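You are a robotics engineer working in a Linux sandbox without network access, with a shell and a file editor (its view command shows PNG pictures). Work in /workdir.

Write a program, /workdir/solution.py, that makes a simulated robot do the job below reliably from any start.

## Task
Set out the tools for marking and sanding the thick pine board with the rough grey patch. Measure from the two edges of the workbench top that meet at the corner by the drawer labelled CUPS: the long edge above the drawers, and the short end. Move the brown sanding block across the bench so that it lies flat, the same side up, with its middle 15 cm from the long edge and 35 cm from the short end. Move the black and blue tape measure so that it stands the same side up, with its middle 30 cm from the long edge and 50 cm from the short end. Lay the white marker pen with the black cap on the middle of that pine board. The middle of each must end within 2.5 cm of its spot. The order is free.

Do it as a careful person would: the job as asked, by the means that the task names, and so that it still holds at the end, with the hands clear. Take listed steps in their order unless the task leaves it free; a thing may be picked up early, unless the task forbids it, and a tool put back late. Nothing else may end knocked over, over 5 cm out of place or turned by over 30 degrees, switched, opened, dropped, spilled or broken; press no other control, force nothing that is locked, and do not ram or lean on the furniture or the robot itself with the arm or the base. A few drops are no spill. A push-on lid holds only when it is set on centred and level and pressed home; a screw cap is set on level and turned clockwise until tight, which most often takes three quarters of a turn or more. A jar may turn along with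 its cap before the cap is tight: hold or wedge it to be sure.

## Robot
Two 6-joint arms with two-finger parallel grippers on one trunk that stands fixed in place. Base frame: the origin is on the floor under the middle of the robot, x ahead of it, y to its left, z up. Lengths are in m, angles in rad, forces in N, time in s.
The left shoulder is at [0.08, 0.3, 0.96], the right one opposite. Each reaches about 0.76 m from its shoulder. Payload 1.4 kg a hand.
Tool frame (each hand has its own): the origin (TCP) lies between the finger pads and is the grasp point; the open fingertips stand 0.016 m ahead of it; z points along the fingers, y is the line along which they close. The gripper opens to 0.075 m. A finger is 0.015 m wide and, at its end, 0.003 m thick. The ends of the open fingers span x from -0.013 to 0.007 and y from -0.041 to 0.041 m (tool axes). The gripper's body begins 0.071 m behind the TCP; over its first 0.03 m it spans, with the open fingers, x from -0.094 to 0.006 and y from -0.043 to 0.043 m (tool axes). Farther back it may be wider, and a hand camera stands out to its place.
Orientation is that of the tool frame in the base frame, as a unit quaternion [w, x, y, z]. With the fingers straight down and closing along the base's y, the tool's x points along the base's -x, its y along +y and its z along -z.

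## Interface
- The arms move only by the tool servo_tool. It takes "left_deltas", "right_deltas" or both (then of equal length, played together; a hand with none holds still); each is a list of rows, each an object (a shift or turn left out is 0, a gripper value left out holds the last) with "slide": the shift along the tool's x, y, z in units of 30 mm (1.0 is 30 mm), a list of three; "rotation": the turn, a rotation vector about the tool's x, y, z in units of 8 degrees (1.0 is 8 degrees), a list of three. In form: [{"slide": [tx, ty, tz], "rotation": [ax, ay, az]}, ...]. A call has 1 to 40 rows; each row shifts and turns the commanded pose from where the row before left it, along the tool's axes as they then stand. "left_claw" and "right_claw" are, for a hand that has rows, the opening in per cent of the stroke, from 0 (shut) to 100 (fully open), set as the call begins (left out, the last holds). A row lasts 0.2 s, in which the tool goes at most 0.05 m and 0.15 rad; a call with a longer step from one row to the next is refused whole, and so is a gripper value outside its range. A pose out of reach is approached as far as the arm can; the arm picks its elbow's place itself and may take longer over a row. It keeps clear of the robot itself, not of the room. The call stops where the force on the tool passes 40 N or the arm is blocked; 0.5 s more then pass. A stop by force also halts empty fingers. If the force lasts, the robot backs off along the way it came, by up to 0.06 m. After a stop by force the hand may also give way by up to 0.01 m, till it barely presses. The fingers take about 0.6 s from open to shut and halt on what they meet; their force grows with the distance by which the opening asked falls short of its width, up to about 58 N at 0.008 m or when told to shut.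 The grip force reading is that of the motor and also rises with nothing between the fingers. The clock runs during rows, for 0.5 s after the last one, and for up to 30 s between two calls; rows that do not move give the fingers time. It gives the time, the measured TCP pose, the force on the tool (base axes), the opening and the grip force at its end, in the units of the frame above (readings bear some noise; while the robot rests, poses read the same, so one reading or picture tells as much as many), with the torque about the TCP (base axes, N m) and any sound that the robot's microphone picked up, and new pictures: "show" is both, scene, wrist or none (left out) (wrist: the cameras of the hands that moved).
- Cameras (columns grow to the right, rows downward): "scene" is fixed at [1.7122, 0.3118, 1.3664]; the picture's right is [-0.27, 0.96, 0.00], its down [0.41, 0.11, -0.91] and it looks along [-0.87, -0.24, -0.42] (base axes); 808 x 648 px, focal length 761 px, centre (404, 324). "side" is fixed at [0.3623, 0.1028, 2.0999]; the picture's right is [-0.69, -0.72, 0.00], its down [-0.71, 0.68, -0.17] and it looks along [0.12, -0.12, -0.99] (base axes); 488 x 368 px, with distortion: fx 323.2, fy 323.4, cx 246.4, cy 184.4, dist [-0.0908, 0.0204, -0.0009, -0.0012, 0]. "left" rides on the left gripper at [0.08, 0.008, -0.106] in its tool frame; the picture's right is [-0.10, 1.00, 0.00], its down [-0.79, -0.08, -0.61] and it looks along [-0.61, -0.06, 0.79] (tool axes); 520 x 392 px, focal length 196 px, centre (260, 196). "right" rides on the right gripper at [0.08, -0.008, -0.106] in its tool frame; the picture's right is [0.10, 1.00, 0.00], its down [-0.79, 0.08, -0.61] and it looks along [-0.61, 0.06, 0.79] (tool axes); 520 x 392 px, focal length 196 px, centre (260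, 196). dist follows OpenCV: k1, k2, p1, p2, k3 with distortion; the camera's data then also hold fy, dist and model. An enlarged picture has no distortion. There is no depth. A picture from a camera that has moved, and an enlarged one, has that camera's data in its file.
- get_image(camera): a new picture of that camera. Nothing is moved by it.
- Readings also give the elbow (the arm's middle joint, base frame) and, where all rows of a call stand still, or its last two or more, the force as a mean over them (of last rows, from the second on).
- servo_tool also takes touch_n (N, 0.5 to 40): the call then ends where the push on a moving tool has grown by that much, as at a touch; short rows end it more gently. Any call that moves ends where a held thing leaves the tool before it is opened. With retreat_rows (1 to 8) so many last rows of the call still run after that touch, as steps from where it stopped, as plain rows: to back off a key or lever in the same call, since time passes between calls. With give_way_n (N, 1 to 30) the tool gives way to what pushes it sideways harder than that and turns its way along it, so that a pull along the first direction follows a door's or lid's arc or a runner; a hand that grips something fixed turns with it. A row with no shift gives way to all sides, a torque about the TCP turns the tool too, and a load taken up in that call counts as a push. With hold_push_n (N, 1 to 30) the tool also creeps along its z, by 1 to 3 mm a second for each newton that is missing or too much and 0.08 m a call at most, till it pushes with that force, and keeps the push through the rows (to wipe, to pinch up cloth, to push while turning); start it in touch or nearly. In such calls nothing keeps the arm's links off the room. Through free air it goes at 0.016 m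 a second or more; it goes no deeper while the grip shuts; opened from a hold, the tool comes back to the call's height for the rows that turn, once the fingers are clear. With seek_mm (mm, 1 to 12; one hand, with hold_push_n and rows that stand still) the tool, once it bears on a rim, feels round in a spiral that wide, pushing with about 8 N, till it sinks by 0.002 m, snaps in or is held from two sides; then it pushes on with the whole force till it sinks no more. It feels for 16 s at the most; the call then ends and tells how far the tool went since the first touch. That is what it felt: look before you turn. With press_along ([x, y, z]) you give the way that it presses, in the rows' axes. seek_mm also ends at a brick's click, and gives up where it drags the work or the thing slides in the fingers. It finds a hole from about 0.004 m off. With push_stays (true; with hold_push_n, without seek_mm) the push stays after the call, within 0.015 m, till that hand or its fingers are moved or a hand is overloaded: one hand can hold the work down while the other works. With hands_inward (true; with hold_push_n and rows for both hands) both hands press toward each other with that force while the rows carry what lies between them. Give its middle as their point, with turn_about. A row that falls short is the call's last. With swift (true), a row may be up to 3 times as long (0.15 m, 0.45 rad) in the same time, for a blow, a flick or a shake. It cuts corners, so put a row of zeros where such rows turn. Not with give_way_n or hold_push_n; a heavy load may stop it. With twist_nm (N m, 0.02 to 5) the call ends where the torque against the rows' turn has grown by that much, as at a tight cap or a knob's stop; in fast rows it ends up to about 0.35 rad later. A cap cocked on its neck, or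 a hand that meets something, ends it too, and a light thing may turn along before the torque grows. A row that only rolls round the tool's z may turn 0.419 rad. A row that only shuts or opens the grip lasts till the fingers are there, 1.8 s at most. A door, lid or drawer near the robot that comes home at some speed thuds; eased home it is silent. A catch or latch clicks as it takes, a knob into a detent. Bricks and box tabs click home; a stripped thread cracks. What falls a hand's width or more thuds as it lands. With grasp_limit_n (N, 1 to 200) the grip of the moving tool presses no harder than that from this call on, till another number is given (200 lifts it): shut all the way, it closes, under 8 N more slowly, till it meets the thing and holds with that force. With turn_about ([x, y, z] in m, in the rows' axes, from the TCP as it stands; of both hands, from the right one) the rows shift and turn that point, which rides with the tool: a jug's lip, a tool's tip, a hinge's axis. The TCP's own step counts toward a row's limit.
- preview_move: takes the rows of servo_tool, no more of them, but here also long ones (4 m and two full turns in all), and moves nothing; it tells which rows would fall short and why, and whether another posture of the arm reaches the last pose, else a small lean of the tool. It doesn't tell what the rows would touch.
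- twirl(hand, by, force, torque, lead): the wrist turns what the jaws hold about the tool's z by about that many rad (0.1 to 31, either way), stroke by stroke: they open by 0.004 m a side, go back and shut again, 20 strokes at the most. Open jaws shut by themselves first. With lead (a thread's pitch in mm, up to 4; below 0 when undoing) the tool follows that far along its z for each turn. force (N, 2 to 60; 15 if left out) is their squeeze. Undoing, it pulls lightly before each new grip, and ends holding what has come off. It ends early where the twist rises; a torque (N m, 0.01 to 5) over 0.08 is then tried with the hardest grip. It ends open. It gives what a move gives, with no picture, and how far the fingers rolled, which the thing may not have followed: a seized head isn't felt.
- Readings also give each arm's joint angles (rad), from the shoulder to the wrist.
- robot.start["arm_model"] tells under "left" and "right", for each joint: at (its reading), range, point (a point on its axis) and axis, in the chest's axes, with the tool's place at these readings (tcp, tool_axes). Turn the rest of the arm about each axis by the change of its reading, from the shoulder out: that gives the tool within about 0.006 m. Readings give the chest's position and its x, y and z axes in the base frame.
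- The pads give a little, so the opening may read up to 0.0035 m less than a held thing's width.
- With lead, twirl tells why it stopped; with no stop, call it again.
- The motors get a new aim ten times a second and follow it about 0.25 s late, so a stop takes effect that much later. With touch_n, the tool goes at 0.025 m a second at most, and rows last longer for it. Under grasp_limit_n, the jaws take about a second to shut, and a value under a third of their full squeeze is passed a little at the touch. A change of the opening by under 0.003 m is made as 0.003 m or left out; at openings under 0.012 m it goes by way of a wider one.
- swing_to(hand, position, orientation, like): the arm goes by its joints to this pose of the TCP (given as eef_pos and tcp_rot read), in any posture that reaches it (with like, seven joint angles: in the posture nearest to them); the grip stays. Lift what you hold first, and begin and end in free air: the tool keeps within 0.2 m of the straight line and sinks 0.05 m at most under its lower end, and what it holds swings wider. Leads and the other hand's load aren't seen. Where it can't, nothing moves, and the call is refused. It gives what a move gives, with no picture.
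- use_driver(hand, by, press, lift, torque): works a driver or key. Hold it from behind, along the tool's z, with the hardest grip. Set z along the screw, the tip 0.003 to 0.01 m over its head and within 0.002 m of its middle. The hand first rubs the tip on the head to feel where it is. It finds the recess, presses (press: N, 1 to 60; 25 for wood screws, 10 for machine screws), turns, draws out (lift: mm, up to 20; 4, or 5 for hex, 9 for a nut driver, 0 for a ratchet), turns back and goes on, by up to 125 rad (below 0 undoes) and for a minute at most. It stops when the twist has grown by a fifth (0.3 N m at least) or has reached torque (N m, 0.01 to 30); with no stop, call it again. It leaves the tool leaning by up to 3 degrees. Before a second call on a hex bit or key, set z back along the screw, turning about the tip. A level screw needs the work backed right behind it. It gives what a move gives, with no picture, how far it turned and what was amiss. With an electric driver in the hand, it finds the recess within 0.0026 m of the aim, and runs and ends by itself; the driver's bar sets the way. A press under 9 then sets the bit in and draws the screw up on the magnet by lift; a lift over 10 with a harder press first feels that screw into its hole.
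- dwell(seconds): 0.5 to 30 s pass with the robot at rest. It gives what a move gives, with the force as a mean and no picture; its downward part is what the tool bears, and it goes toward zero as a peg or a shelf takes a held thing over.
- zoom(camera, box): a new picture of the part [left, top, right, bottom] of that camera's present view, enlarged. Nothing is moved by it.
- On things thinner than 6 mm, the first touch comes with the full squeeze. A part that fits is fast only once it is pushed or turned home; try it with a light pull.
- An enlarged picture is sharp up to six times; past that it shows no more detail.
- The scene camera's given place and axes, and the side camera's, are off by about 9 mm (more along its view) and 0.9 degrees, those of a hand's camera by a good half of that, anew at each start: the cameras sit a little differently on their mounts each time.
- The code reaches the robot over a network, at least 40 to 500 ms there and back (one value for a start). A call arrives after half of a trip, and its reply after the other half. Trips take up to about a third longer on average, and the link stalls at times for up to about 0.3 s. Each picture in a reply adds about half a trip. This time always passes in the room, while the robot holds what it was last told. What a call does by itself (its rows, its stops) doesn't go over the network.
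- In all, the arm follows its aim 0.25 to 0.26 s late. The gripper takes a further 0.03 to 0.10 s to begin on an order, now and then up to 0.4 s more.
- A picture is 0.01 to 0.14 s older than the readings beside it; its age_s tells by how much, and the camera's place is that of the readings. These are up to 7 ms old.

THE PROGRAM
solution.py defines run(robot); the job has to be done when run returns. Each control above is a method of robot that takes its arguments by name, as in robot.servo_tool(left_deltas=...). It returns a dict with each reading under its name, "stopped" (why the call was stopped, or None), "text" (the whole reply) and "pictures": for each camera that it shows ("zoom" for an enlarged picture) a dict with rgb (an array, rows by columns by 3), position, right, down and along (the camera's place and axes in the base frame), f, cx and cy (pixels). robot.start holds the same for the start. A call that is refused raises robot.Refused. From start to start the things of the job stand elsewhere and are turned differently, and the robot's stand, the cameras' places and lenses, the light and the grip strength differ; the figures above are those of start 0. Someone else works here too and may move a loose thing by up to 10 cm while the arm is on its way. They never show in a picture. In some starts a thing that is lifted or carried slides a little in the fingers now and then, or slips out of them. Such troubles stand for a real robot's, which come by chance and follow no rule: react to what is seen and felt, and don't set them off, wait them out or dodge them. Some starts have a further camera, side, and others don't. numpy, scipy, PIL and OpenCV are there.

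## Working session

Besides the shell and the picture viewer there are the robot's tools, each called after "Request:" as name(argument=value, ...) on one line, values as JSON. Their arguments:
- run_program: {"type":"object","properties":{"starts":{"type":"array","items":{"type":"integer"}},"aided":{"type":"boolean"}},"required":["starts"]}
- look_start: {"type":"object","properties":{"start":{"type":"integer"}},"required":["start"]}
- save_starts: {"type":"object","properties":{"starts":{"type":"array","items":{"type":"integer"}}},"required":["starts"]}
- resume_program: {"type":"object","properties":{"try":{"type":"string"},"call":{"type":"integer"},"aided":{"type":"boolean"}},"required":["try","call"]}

Start 0 reads:
time: 0.0
left_eef_pos: [0.3051, 0.3, 1.0328]
left_tcp_rot: [-0.001, 0.004, 1.0, 0.003]
left_wrist_force: [-0.1, -0.2, 0.3]
left_wrist_torque: [-0.02, 0.03, 0.01]
left_opening: 0.0751
left_grip_force: 0.0
left_joint angles: [0.005, 0.084, 0.0, 1.527, 1.532, 1.576, -0.005]
left_elbow: [0.1022, 0.2999, 1.2229]
right_eef_pos: [0.2368, -0.4643, 1.0347]
right_tcp_rot: [0.002, 0.0, 1.0, -0.004]
right_wrist_force: [-0.9, 0.4, -0.6]
right_wrist_torque: [-0.02, 0.0, 0.01]
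right_opening: 0.0751
right_grip_force: 0.1
right_joint angles: [-0.637, 0.024, 0.0, 1.583, 1.527, 1.576, -0.637]
right_elbow: [0.0812, -0.316, 1.2241]
chest position: [-0.0001, 0.0001, 0.9601]
chest axes: [[1.0, 0.0, 0.0], [0.0, 1.0, 0.0], [0.0, 0.0, 1.0]]
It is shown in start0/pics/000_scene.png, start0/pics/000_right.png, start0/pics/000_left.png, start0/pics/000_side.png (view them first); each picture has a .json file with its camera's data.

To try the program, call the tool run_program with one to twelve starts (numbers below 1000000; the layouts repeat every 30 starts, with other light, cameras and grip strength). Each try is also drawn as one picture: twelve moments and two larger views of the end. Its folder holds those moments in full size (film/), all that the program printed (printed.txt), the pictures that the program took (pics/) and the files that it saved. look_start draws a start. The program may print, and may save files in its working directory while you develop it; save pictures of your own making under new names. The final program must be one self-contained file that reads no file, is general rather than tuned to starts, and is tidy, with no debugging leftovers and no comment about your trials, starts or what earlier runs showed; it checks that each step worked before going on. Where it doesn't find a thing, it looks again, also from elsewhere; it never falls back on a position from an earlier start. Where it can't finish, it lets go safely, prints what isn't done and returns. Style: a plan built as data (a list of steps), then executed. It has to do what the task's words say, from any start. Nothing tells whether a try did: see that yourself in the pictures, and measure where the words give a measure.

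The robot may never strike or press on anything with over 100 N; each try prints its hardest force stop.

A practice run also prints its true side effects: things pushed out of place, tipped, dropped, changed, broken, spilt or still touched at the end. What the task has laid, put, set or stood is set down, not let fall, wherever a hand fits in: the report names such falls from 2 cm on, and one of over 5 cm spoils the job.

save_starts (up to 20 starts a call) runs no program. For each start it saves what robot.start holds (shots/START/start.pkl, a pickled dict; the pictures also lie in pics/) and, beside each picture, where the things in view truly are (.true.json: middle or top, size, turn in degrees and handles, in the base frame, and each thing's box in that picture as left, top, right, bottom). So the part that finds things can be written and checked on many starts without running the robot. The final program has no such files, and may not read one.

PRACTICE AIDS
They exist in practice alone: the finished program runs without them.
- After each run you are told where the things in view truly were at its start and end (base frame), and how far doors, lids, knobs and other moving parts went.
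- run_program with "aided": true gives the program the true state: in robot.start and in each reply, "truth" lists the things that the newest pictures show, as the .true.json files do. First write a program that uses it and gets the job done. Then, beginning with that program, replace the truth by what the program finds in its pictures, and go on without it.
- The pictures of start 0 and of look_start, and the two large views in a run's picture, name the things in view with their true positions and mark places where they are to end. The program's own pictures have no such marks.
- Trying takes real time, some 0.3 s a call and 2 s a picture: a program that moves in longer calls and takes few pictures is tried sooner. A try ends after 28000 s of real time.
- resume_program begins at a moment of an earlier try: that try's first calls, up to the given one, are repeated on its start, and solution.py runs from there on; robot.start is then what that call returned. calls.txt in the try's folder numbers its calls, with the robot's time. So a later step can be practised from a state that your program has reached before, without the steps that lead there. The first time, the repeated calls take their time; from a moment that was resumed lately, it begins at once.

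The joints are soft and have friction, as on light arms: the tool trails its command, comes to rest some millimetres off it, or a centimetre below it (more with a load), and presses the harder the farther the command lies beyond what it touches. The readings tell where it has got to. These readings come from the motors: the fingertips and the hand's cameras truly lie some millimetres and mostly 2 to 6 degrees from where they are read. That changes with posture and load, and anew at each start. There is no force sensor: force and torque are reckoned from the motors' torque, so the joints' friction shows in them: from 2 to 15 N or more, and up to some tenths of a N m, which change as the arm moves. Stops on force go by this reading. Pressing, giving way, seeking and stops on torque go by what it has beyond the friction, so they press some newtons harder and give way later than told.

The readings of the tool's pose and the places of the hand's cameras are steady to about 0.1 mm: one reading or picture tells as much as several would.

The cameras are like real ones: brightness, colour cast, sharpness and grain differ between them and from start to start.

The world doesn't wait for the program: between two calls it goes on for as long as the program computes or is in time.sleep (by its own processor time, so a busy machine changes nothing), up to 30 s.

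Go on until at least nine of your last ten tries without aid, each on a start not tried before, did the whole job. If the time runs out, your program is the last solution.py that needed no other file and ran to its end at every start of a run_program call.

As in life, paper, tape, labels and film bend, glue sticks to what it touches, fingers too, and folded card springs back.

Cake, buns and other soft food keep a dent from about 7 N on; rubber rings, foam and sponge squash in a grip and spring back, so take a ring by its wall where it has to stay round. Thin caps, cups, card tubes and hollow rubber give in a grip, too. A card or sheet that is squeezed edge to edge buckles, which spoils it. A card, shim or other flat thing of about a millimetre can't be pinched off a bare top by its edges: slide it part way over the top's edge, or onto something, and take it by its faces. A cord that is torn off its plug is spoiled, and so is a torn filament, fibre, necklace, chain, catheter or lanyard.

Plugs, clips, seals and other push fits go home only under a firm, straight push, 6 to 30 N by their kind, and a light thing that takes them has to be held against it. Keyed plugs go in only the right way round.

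```bash
cd /workdir; ls -laR . | head -50; cat start0/pics/*.json; nproc; free -g; python3 -V; pip list 2>/dev/null
```

```text
.:
total 16
drwxr-xr-x  4 agent agent 4096 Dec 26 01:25 .
drwxr-xr-x 22 root  root  4096 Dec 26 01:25 ..
drwxr-xr-x  2 agent agent 4096 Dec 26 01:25 pics
drwxr-xr-x  3 agent agent 4096 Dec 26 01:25 start0

./pics:
total 8
drwxr-xr-x 2 agent agent 4096 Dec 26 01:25 .
drwxr-xr-x 4 agent agent 4096 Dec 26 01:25 ..

./start0:
total 12
drwxr-xr-x 3 agent agent 4096 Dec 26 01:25 .
drwxr-xr-x 4 agent agent 4096 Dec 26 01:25 ..
drwxr-xr-x 2 agent agent 4096 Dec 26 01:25 pics

./start0/pics:
total 1624
drwxr-xr-x 2 agent agent   4096 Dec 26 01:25 .
drwxr-xr-x 3 agent agent   4096 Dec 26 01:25 ..
-rw-r--r-- 1 agent agent    199 Jan  1  1970 000_left.json
-rw-r--r-- 1 agent agent 311565 Jan  1  1970 000_left.png
-rw-r--r-- 1 agent agent    200 Jan  1  1970 000_right.json
-rw-r--r-- 1 agent agent 304287 Jan  1  1970 000_right.png
-rw-r--r-- 1 agent agent    198 Jan  1  1970 000_scene.json
-rw-r--r-- 1 agent agent 726300 Jan  1  1970 000_scene.png
-rw-r--r-- 1 agent agent    278 Jan  1  1970 000_side.json
-rw-r--r-- 1 agent agent 283917 Jan  1  1970 000_side.png
{"position": [0.2265, 0.3078, 1.1391], "right": [0.1075, 0.9942, 0.0046], "down": [0.7863, -0.0879, 0.6117], "along": [0.6085, -0.0621, -0.7912], "f": 196.0, "cx": 260.0, "cy": 196.0, "age_s": 0.031}{"position": [0.1562, -0.4713, 1.1405], "right": [-0.0963, 0.9953, -0.0099], "down": [0.7844, 0.0821, 0.6148], "along": [0.6127, 0.0514, -0.7887], "f": 196.0, "cx": 260.0, "cy": 196.0, "age_s": 0.017}{"position": [1.7122, 0.3118, 1.3664], "right": [-0.2674, 0.9636, 0.0], "down": [0.4077, 0.1131, -0.9061], "along": [-0.8731, -0.2423, -0.4231], "f": 760.7, "cx": 404.0, "cy": 324.0, "age_s": 0.036}{"position":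 [0.3623, 0.1028, 2.0999], "right": [-0.6944, -0.7196, 0.0], "down": [-0.7097, 0.6848, -0.1657], "along": [0.1193, -0.1151, -0.9862], "f": 323.2, "cx": 246.4, "cy": 184.4, "fy": 323.4, "dist": [-0.0908, 0.0204, -0.0009, -0.0012, 0], "model": "radial", "age_s": 0.04}2
               total        used        free      shared  buff/cache   available
Mem:               3           0           3           0           0           3
Swap:              0           0           0
Python 3.13.15
```

View /workdir/start0/pics/000_scene.png

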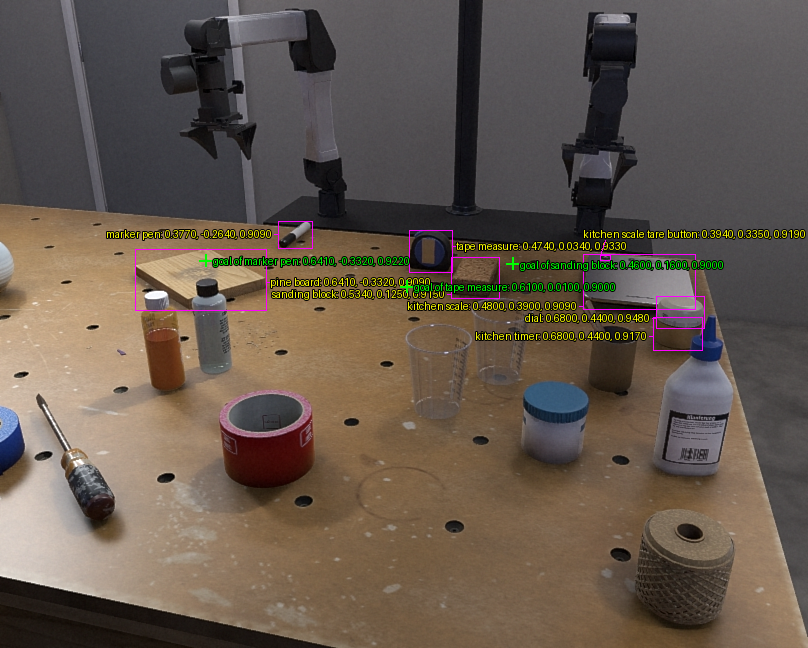

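View /workdir/start0/pics/000_side.png

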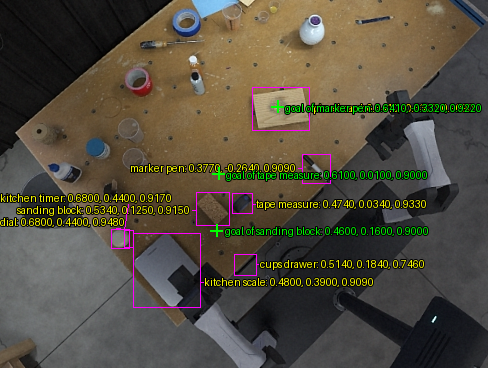

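View /workdir/start0/pics/000_left.png

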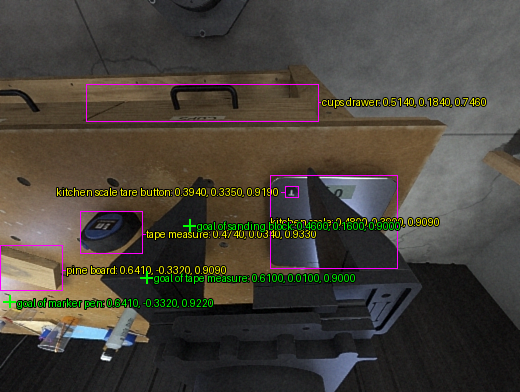

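View /workdir/start0/pics/000_right.png

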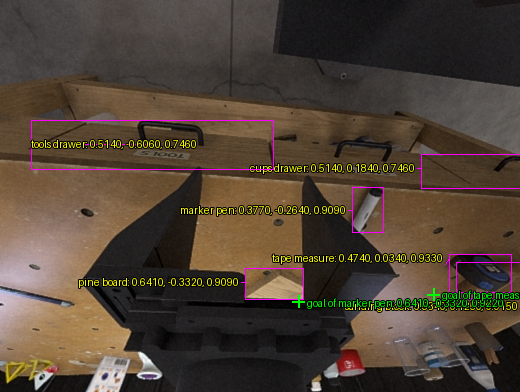

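Request:
save_starts(starts=[0,1,2,3,4,5,6,7,8,9,10,11,12,13,14,15,16,17,18,19])

```text
shots/0: start.pkl, pics/000_scene.true.json, pics/000_right.true.json, pics/000_left.true.json, pics/000_side.true.json
shots/1: start.pkl, pics/000_scene.true.json, pics/000_right.true.json, pics/000_left.true.json, pics/000_side.true.json
shots/2: start.pkl, pics/000_scene.true.json, pics/000_right.true.json, pics/000_left.true.json, pics/000_side.true.json
shots/3: start.pkl, pics/000_scene.true.json, pics/000_right.true.json, pics/000_left.true.json, pics/000_side.true.json
shots/4: start.pkl, pics/000_scene.true.json, pics/000_right.true.json, pics/000_left.true.json, pics/000_side.true.json
shots/5: start.pkl, pics/000_scene.true.json, pics/000_right.true.json, pics/000_left.true.json, pics/000_side.true.json
shots/6: start.pkl, pics/000_scene.true.json, pics/000_right.true.json, pics/000_left.true.json, pics/000_side.true.json
shots/7: start.pkl, pics/000_scene.true.json, pics/000_right.true.json, pics/000_left.true.json, pics/000_side.true.json
shots/8: start.pkl, pics/000_scene.true.json, pics/000_right.true.json, pics/000_left.true.json, pics/000_side.true.json
shots/9: start.pkl, pics/000_scene.true.json, pics/000_right.true.json, pics/000_left.true.json, pics/000_side.true.json
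shots/10: start.pkl, pics/000_scene.true.json, pics/000_right.true.json, pics/000_left.true.json, pics/000_side.true.json
shots/11: start.pkl, pics/000_scene.true.json, pics/000_right.true.json, pics/000_left.true.json, pics/000_side.true.json
shots/12: start.pkl, pics/000_scene.true.json, pics/000_right.true.json, pics/000_left.true.json, pics/000_side.true.json
shots/13: start.pkl, pics/000_scene.true.json, pics/000_right.true.json, pics/000_left.true.json, pics/000_side.true.json
shots/14: start.pkl, pics/000_scene.true.json, pics/000_right.true.json, pics/000_left.true.json, pics/000_side.true.json
shots/15: start.pkl, pics/000_scene.true.json, pics/000_right.true.json, pics/000_left.true.json, pics/000_side.true.json
shots/16: start.pkl, pics/000_scene.true.json, pics/000_right.true.json, pics/000_left.true.json, pics/000_side.true.json
shots/17: start.pkl, pics/000_scene.true.json, pics/000_right.true.json, pics/000_left.true.json, pics/000_side.true.json
shots/18: start.pkl, pics/000_scene.true.json, pics/000_right.true.json, pics/000_left.true.json, pics/000_side.true.json
shots/19: start.pkl, pics/000_scene.true.json, pics/000_right.true.json, pics/000_left.true.json, pics/000_side.true.json
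```

```bash
cd /workdir; ls -R shots | head -40; python3 -c "
import numpy, scipy, cv2, PIL; print(numpy.__version__, scipy.__version__, cv2.__version__, PIL.__version__)"; python3 -c "import sklearn" ; python3 -c "import torch"; python3 -c "import matplotlib"; which gcc g++ cc
```

```text
shots:
0
1
10
11
12
13
14
15
16
17
18
19
2
3
4
5
6
7
8
9

shots/0:
pics
start.pkl

shots/0/pics:
000_left.json
000_left.png
000_left.true.json
000_right.json
000_right.png
000_right.true.json
000_scene.json
000_scene.png
000_scene.true.json
000_side.json
000_side.png
000_side.true.json

2.3.5 1.16.1 4.12.0 12.3.0Traceback (most recent call last):
  File "<string>", line 1, in <module>
    import sklearn
ModuleNotFoundError: No module named 'sklearn'
Traceback (most recent call last):
  File "<string>", line 1, in <module>
    import torch
ModuleNotFoundError: No module named 'torch'
Traceback (most recent call last):
  File "<string>", line 1, in <module>
    import matplotlib
ModuleNotFoundError: No module named 'matplotlib'
which: no gcc in (/usr/local/sbin:/usr/local/bin:/usr/sbin:/usr/bin:/sbin:/bin)
which: no g++ in (/usr/local/sbin:/usr/local/bin:/usr/sbin:/usr/bin:/sbin:/bin)
which: no cc in (/usr/local/sbin:/usr/local/bin:/usr/sbin:/usr/bin:/sbin:/bin)
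```

Request:
save_starts(starts=[20,21,22,23,24,25,26,27,28,29,30,31,32,33,34,35,36,37,38,39])

```text
shots/20: start.pkl, pics/000_scene.true.json, pics/000_right.true.json, pics/000_left.true.json, pics/000_side.true.json
shots/21: start.pkl, pics/000_scene.true.json, pics/000_right.true.json, pics/000_left.true.json, pics/000_side.true.json
shots/22: start.pkl, pics/000_scene.true.json, pics/000_right.true.json, pics/000_left.true.json, pics/000_side.true.json
shots/23: start.pkl, pics/000_scene.true.json, pics/000_right.true.json, pics/000_left.true.json, pics/000_side.true.json
shots/24: start.pkl, pics/000_scene.true.json, pics/000_right.true.json, pics/000_left.true.json, pics/000_side.true.json
shots/25: start.pkl, pics/000_scene.true.json, pics/000_right.true.json, pics/000_left.true.json, pics/000_side.true.json
shots/26: start.pkl, pics/000_scene.true.json, pics/000_right.true.json, pics/000_left.true.json, pics/000_side.true.json
shots/27: start.pkl, pics/000_scene.true.json, pics/000_right.true.json, pics/000_left.true.json, pics/000_side.true.json
shots/28: start.pkl, pics/000_scene.true.json, pics/000_right.true.json, pics/000_left.true.json, pics/000_side.true.json
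shots/29: start.pkl, pics/000_scene.true.json, pics/000_right.true.json, pics/000_left.true.json, pics/000_side.true.json
shots/30: start.pkl, pics/000_scene.true.json, pics/000_right.true.json, pics/000_left.true.json, pics/000_side.true.json
shots/31: start.pkl, pics/000_scene.true.json, pics/000_right.true.json, pics/000_left.true.json, pics/000_side.true.json
shots/32: start.pkl, pics/000_scene.true.json, pics/000_right.true.json, pics/000_left.true.json, pics/000_side.true.json
shots/33: start.pkl, pics/000_scene.true.json, pics/000_right.true.json, pics/000_left.true.json, pics/000_side.true.json
shots/34: start.pkl, pics/000_scene.true.json, pics/000_right.true.json, pics/000_left.true.json, pics/000_side.true.json
shots/35: start.pkl, pics/000_scene.true.json, pics/000_right.true.json, pics/000_left.true.json, pics/000_side.true.json
shots/36: start.pkl, pics/000_scene.true.json, pics/000_right.true.json, pics/000_left.true.json, pics/000_side.true.json
shots/37: start.pkl, pics/000_scene.true.json, pics/000_right.true.json, pics/000_left.true.json, pics/000_side.true.json
shots/38: start.pkl, pics/000_scene.true.json, pics/000_right.true.json, pics/000_left.true.json, pics/000_side.true.json
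shots/39: start.pkl, pics/000_scene.true.json, pics/000_right.true.json, pics/000_left.true.json, pics/000_side.true.json
```

```bash
cd /workdir; cat shots/0/pics/*.true.json; python3 -c "
import pickle, numpy as np
s=pickle.load(open('shots/0/start.pkl','rb'))
for k,v in s.items():
    if k=='pictures':
        for c,p in v.items(): print(c,{a:(b if a!='rgb' else b.shape) for a,b in p.items()})
    else: print(k,repr(v))
"
```

```text
{"time_s": 0.0, "things": [{"name": "marker pen", "centre": [0.377, -0.264, 0.909], "size": [0.135, 0.02, 0.018], "yaw": 0.0, "tilt": 0, "foot_top_z": [0.9, 0.918]}, {"name": "pine board", "centre": [0.641, -0.332, 0.909], "size": [0.2, 0.14, 0.019], "yaw": -124.0, "tilt": 0, "foot_top_z": [0.9, 0.919], "box": [0, 245, 62, 290]}, {"name": "tape measure", "centre": [0.474, 0.034, 0.933], "size": [0.072, 0.032, 0.067], "yaw": -90.0, "tilt": 1, "foot_top_z": [0.9, 0.967], "box": [80, 211, 142, 253]}, {"name": "workbench", "top": [0.9, -0.52, 0.9], "size": [1.24, 0.64], "yaw": -90.0}, {"name": "sanding block", "centre": [0.534, 0.125, 0.915], "size": [0.11, 0.062, 0.03], "yaw": 0.0, "tilt": 0, "foot_top_z": [0.9, 0.93]}, {"name": "workbench end", "top": [0.8, 0.3, 0.9], "size": [0.38, 0.94], "yaw": -90.0}, {"name": "kitchen scale tare button", "centre": [0.394, 0.335, 0.919], "handles": [[0.394, 0.335, 0.921]], "moves": "slides", "axis": [0.0, 0.0, -1.0], "now": -0.0, "shut_open": [0.0, 0.002], "box": [285, 186, 298, 197]}, {"name": "kitchen scale", "centre": [0.48, 0.39, 0.909], "size": [0.17, 0.22, 0.018], "yaw": -90.0, "tilt": 0, "foot_top_z": [0.9, 0.918], "box": [270, 175, 397, 268]}, {"name": "cups drawer", "centre": [0.514, 0.184, 0.746], "handles": [[0.293, 0.185, 0.76]], "moves": "slides", "axis": [-1.0, 0.0, 0.0], "now": 0.0, "shut_open":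 [0.0, 0.33], "box": [86, 84, 318, 121]}, {"name": "dial", "centre": [0.68, 0.44, 0.948], "moves": "turns", "axis": [0.0, 0.0, -1.0], "pivot": [0.68, 0.44, 0.939], "now": 0.0, "shut_open": [0.0, 355.0]}, {"name": "kitchen timer", "centre": [0.68, 0.44, 0.917], "size": [0.062, 0.062, 0.034], "yaw": -75.0, "tilt": 0, "foot_top_z": [0.9, 0.934]}, {"name": "tools drawer", "centre": [0.514, -0.606, 0.746], "handles": [[0.293, -0.606, 0.76]], "moves": "slides", "axis": [-1.0, 0.0, 0.0], "now": 0.0, "shut_open": [0.0, 0.33]}]}{"time_s": 0.0, "things": [{"name": "marker pen", "centre": [0.377, -0.264, 0.909], "size": [0.135, 0.02, 0.018], "yaw": 0.0, "tilt": 0, "foot_top_z": [0.9, 0.918], "box": [352, 187, 383, 232]}, {"name": "pine board", "centre": [0.641, -0.332, 0.909], "size": [0.2, 0.14, 0.019], "yaw": -124.0, "tilt": 0, "foot_top_z": [0.9, 0.919], "box": [245, 268, 303, 299]}, {"name": "tape measure", "centre": [0.474, 0.034, 0.933], "size": [0.072, 0.032, 0.067], "yaw": -90.0, "tilt": 1, "foot_top_z": [0.9, 0.967], "box": [449, 254, 511, 292]}, {"name": "workbench", "top": [0.9, -0.52, 0.9], "size": [1.24, 0.64], "yaw": -90.0}, {"name": "sanding block", "centre": [0.534, 0.125, 0.915], "size": [0.11, 0.062, 0.03], "yaw": 0.0, "tilt": 0, "foot_top_z": [0.9, 0.93], "box": [456, 262, 520, 298]}, {"name": "workbench end", "top": [0.8, 0.3, 0.9], "size": [0.38, 0.94], "yaw": -90.0}, {"name": "kitchen scale tare button", "centre": [0.394, 0.335, 0.919], "handles": [[0.394, 0.335, 0.921]], "moves": "slides", "axis": [0.0, 0.0, -1.0], "now": -0.0, "shut_open": [0.0, 0.002]}, {"name": "kitchen scale", "centre": [0.48, 0.39, 0.909], "size": [0.17, 0.22, 0.018], "yaw": -90.0, "tilt": 0, "foot_top_z": [0.9, 0.918]}, {"name": "cups drawer", "centre": [0.514, 0.184, 0.746], "handles":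 [[0.293, 0.185, 0.76]], "moves": "slides", "axis": [-1.0, 0.0, 0.0], "now": 0.0, "shut_open": [0.0, 0.33], "box": [421, 154, 520, 188]}, {"name": "dial", "centre": [0.68, 0.44, 0.948], "moves": "turns", "axis": [0.0, 0.0, -1.0], "pivot": [0.68, 0.44, 0.939], "now": 0.0, "shut_open": [0.0, 355.0]}, {"name": "kitchen timer", "centre": [0.68, 0.44, 0.917], "size": [0.062, 0.062, 0.034], "yaw": -75.0, "tilt": 0, "foot_top_z": [0.9, 0.934]}, {"name": "tools drawer", "centre": [0.514, -0.606, 0.746], "handles": [[0.293, -0.606, 0.76]], "moves": "slides", "axis": [-1.0, 0.0, 0.0], "now": 0.0, "shut_open": [0.0, 0.33], "box": [31, 120, 273, 169]}]}{"time_s": 0.0, "things": [{"name": "marker pen", "centre": [0.377, -0.264, 0.909], "size": [0.135, 0.02, 0.018], "yaw": 0.0, "tilt": 0, "foot_top_z": [0.9, 0.918], "box": [278, 221, 312, 248]}, {"name": "pine board", "centre": [0.641, -0.332, 0.909], "size": [0.2, 0.14, 0.019], "yaw": -124.0, "tilt": 0, "foot_top_z": [0.9, 0.919], "box": [135, 249, 266, 310]}, {"name": "tape measure", "centre": [0.474, 0.034, 0.933], "size": [0.072, 0.032, 0.067], "yaw": -90.0, "tilt": 1, "foot_top_z": [0.9, 0.967], "box": [409, 230, 452, 272]}, {"name": "workbench", "top": [0.9, -0.52, 0.9], "size": [1.24, 0.64], "yaw": -90.0}, {"name": "sanding block", "centre": [0.534, 0.125, 0.915], "size": [0.11, 0.062, 0.03], "yaw": 0.0, "tilt": 0, "foot_top_z": [0.9, 0.93], "box": [451, 257, 499, 298]}, {"name": "workbench end", "top": [0.8, 0.3, 0.9], "size": [0.38, 0.94], "yaw": -90.0}, {"name": "kitchen scale tare button", "centre": [0.394, 0.335, 0.919], "handles": [[0.394, 0.335, 0.921]], "moves": "slides", "axis": [0.0, 0.0, -1.0], "now": -0.0, "shut_open": [0.0, 0.002], "box": [600, 255, 610, 260]}, {"name": "kitchen scale", "centre": [0.48, 0.39, 0.909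], "size": [0.17, 0.22, 0.018], "yaw": -90.0, "tilt": 0, "foot_top_z": [0.9, 0.918], "box": [583, 254, 695, 309]}, {"name": "cups drawer", "centre": [0.514, 0.184, 0.746], "handles": [[0.293, 0.185, 0.76]], "moves": "slides", "axis": [-1.0, 0.0, 0.0], "now": 0.0, "shut_open": [0.0, 0.33]}, {"name": "dial", "centre": [0.68, 0.44, 0.948], "moves": "turns", "axis": [0.0, 0.0, -1.0], "pivot": [0.68, 0.44, 0.939], "now": 0.0, "shut_open": [0.0, 355.0], "box": [656, 296, 704, 328]}, {"name": "kitchen timer", "centre": [0.68, 0.44, 0.917], "size": [0.062, 0.062, 0.034], "yaw": -75.0, "tilt": 0, "foot_top_z": [0.9, 0.934], "box": [653, 317, 702, 350]}, {"name": "tools drawer", "centre": [0.514, -0.606, 0.746], "handles": [[0.293, -0.606, 0.76]], "moves": "slides", "axis": [-1.0, 0.0, 0.0], "now": 0.0, "shut_open": [0.0, 0.33]}]}{"time_s": 0.0, "things": [{"name": "marker pen", "centre": [0.377, -0.264, 0.909], "size": [0.135, 0.02, 0.018], "yaw": 0.0, "tilt": 0, "foot_top_z": [0.9, 0.918], "box": [302, 154, 330, 183]}, {"name": "pine board", "centre": [0.641, -0.332, 0.909], "size": [0.2, 0.14, 0.019], "yaw": -124.0, "tilt": 0, "foot_top_z": [0.9, 0.919], "box": [252, 87, 309, 130]}, {"name": "tape measure", "centre": [0.474, 0.034, 0.933], "size": [0.072, 0.032, 0.067], "yaw": -90.0, "tilt": 1, "foot_top_z": [0.9, 0.967], "box": [232, 193, 252, 213]}, {"name": "workbench", "top": [0.9, -0.52, 0.9], "size": [1.24, 0.64], "yaw": -90.0}, {"name": "sanding block", "centre": [0.534, 0.125, 0.915], "size": [0.11, 0.062, 0.03], "yaw": 0.0, "tilt": 0, "foot_top_z": [0.9, 0.93], "box": [196, 192, 229, 225]}, {"name": "workbench end", "top": [0.8, 0.3, 0.9], "size": [0.38, 0.94], "yaw": -90.0}, {"name": "kitchen scale tare button", "centre": [0.394, 0.335, 0.919], "handles": [[0.394, 0.335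, 0.921]], "moves": "slides", "axis": [0.0, 0.0, -1.0], "now": -0.0, "shut_open": [0.0, 0.002]}, {"name": "kitchen scale", "centre": [0.48, 0.39, 0.909], "size": [0.17, 0.22, 0.018], "yaw": -90.0, "tilt": 0, "foot_top_z": [0.9, 0.918], "box": [133, 233, 200, 307]}, {"name": "cups drawer", "centre": [0.514, 0.184, 0.746], "handles": [[0.293, 0.185, 0.76]], "moves": "slides", "axis": [-1.0, 0.0, 0.0], "now": 0.0, "shut_open": [0.0, 0.33], "box": [234, 254, 256, 275]}, {"name": "dial", "centre": [0.68, 0.44, 0.948], "moves": "turns", "axis": [0.0, 0.0, -1.0], "pivot": [0.68, 0.44, 0.939], "now": 0.0, "shut_open": [0.0, 355.0], "box": [111, 229, 129, 248]}, {"name": "kitchen timer", "centre": [0.68, 0.44, 0.917], "size": [0.062, 0.062, 0.034], "yaw": -75.0, "tilt": 0, "foot_top_z": [0.9, 0.934], "box": [124, 230, 133, 247]}, {"name": "tools drawer", "centre": [0.514, -0.606, 0.746], "handles": [[0.293, -0.606, 0.76]], "moves": "slides", "axis": [-1.0, 0.0, 0.0], "now": 0.0, "shut_open": [0.0, 0.33]}]}stopped None
text 'time: 0.0\nleft_eef_pos: [0.3051, 0.3, 1.0328]\nleft_tcp_rot: [-0.001, 0.004, 1.0, 0.003]\nleft_wrist_force: [-0.1, -0.2, 0.3]\nleft_wrist_torque: [-0.02, 0.03, 0.01]\nleft_opening: 0.0751\nleft_grip_force: 0.0\nleft_joint angles: [0.005, 0.084, 0.0, 1.527, 1.532, 1.576, -0.005]\nleft_elbow: [0.1022, 0.2999, 1.2229]\nright_eef_pos: [0.2368, -0.4643, 1.0347]\nright_tcp_rot: [0.002, 0.0, 1.0, -0.004]\nright_wrist_force: [-0.9, 0.4, -0.6]\nright_wrist_torque: [-0.02, 0.0, 0.01]\nright_opening: 0.0751\nright_grip_force: 0.1\nright_joint angles: [-0.637, 0.024, 0.0, 1.583, 1.527, 1.576, -0.637]\nright_elbow: [0.0812, -0.316, 1.2241]\nchest position: [-0.0001, 0.0001, 0.9601]\nchest axes: [[1.0, 0.0, 0.0], [0.0, 1.0, 0.0], [0.0, 0.0, 1.0]]'
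time 0.0
left_eef_pos [0.3051, 0.3, 1.0328]
left_tcp_rot [-0.001, 0.004, 1.0, 0.003]
left_wrist_force [-0.1, -0.2, 0.3]
left_wrist_torque [-0.02, 0.03, 0.01]
left_opening 0.0751
left_grip_force 0.0
left_joint angles [0.005, 0.084, 0.0, 1.527, 1.532, 1.576, -0.005]
left_elbow [0.1022, 0.2999, 1.2229]
right_eef_pos [0.2368, -0.4643, 1.0347]
right_tcp_rot [0.002, 0.0, 1.0, -0.004]
right_wrist_force [-0.9, 0.4, -0.6]
right_wrist_torque [-0.02, 0.0, 0.01]
right_opening 0.0751
right_grip_force 0.1
right_joint angles [-0.637, 0.024, 0.0, 1.583, 1.527, 1.576, -0.637]
right_elbow [0.0812, -0.316, 1.2241]
chest position [-0.0001, 0.0001, 0.9601]
chest axes [[1.0, 0.0, 0.0], [0.0, 1.0, 0.0], [0.0, 0.0, 1.0]]
scene {'position': array([1.7122, 0.3118, 1.3664]), 'right': array([-0.2674,  0.9636,  0.    ]), 'down': array([ 0.4077,  0.1131, -0.9061]), 'along': array([-0.8731, -0.2423, -0.4231]), 'f': 760.7, 'cx': 404.0, 'cy': 324.0, 'age_s': 0.036, 'rgb': (648, 808, 3)}
right {'position': array([ 0.1562, -0.4713,  1.1405]), 'right': array([-0.0963,  0.9953, -0.0099]), 'down': array([0.7844, 0.0821, 0.6148]), 'along': array([ 0.6127,  0.0514, -0.7887]), 'f': 196.0, 'cx': 260.0, 'cy': 196.0, 'age_s': 0.017, 'rgb': (392, 520, 3)}
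left {'position': array([0.2265, 0.3078, 1.1391]), 'right': array([0.1075, 0.9942, 0.0046]), 'down': array([ 0.7863, -0.0879,  0.6117]), 'along': array([ 0.6085, -0.0621, -0.7912]), 'f': 196.0, 'cx': 260.0, 'cy': 196.0, 'age_s': 0.031, 'rgb': (392, 520, 3)}
side {'position': array([0.3623, 0.1028, 2.0999]), 'right': array([-0.6944, -0.7196,  0.    ]), 'down': array([-0.7097,  0.6848, -0.1657]), 'along': array([ 0.1193, -0.1151, -0.9862]), 'f': 323.2, 'cx': 246.4, 'cy': 184.4, 'fy': 323.4, 'dist': array([-0.0908,  0.0204, -0.0009, -0.0012,  0.    ]), 'model': 'radial', 'age_s': 0.04, 'rgb': (368, 488, 3)}
arm_model {'left': {'at': [0.00454, 0.0843, 0.0, 1.52681, 1.53205, 1.57638, -0.00489], 'range': [[-2.58309, 3.01942], [-1.53589, 2.05949], [0.0, 0.0], [0.03491, 3.05433], [-1.53589, 1.53589], [0.03491, 3.10669], [-2.05949, 2.05949]], 'point': [[0.06, 0.3, -0.0409], [0.08, 0.2999, 0.0], [0.08, 0.2999, 0.0], [0.1022, 0.2998, 0.2631], [0.3494, 0.2987, 0.3132], [0.3888, 0.2985, 0.2391], [0.3493, 0.2989, 0.2039]], 'axis': [[0.0, 0.0, -1.0], [0.0045, 1.0, 0.0], [0.0, 0.0, 0.0], [0.0045, 1.0, 0.0], [0.0045, 1.0, 0.0], [1.0, -0.0045, -0.0014], [0.0014, -0.0056, 1.0]], 'slides': [False, False, False, False, False, False, False], 'tcp': [0.3051, 0.3001, 0.0729], 'tool_axes': [[-1.0, 0.0094, 0.0014], [0.0094, 0.9999, 0.0056], [-0.0014, 0.0056, -1.0]]}, 'right': {'at': [-0.63757, 0.02426, 0.0, 1.58232, 1.52751, 1.57551, -0.6367], 'range': [[-2.58309, 3.01942], [-1.53589, 2.05949], [0.0, 0.0], [0.03491, 3.05433], [-1.53589, 1.53589], [0.03491, 3.10669], [-2.05949, 2.05949]], 'point': [[0.06, -0.3, -0.0409], [0.0761, -0.3119, 0.0], [0.0761, -0.3119, 0.0], [0.0812, -0.3157, 0.2639], [0.2797, -0.4627, 0.3151], [0.3119, -0.4866, 0.2414], [0.2803, -0.4634, 0.2058]], 'axis': [[0.0, 0.0, 1.0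], [0.5952, 0.8036, 0.0], [0.0, 0.0, 0.0], [0.5952, 0.8036, 0.0], [0.5952, 0.8036, 0.0], [-0.8036, 0.5952, -0.0075], [0.0032, -0.0083, -1.0]], 'slides': [False, False, False, False, False, False, False], 'tcp': [0.2367, -0.4644, 0.0747], 'tool_axes': [[-1.0, 0.0008, -0.0032], [0.0008, 1.0, -0.0083], [0.0032, -0.0083, -1.0]]}}
```

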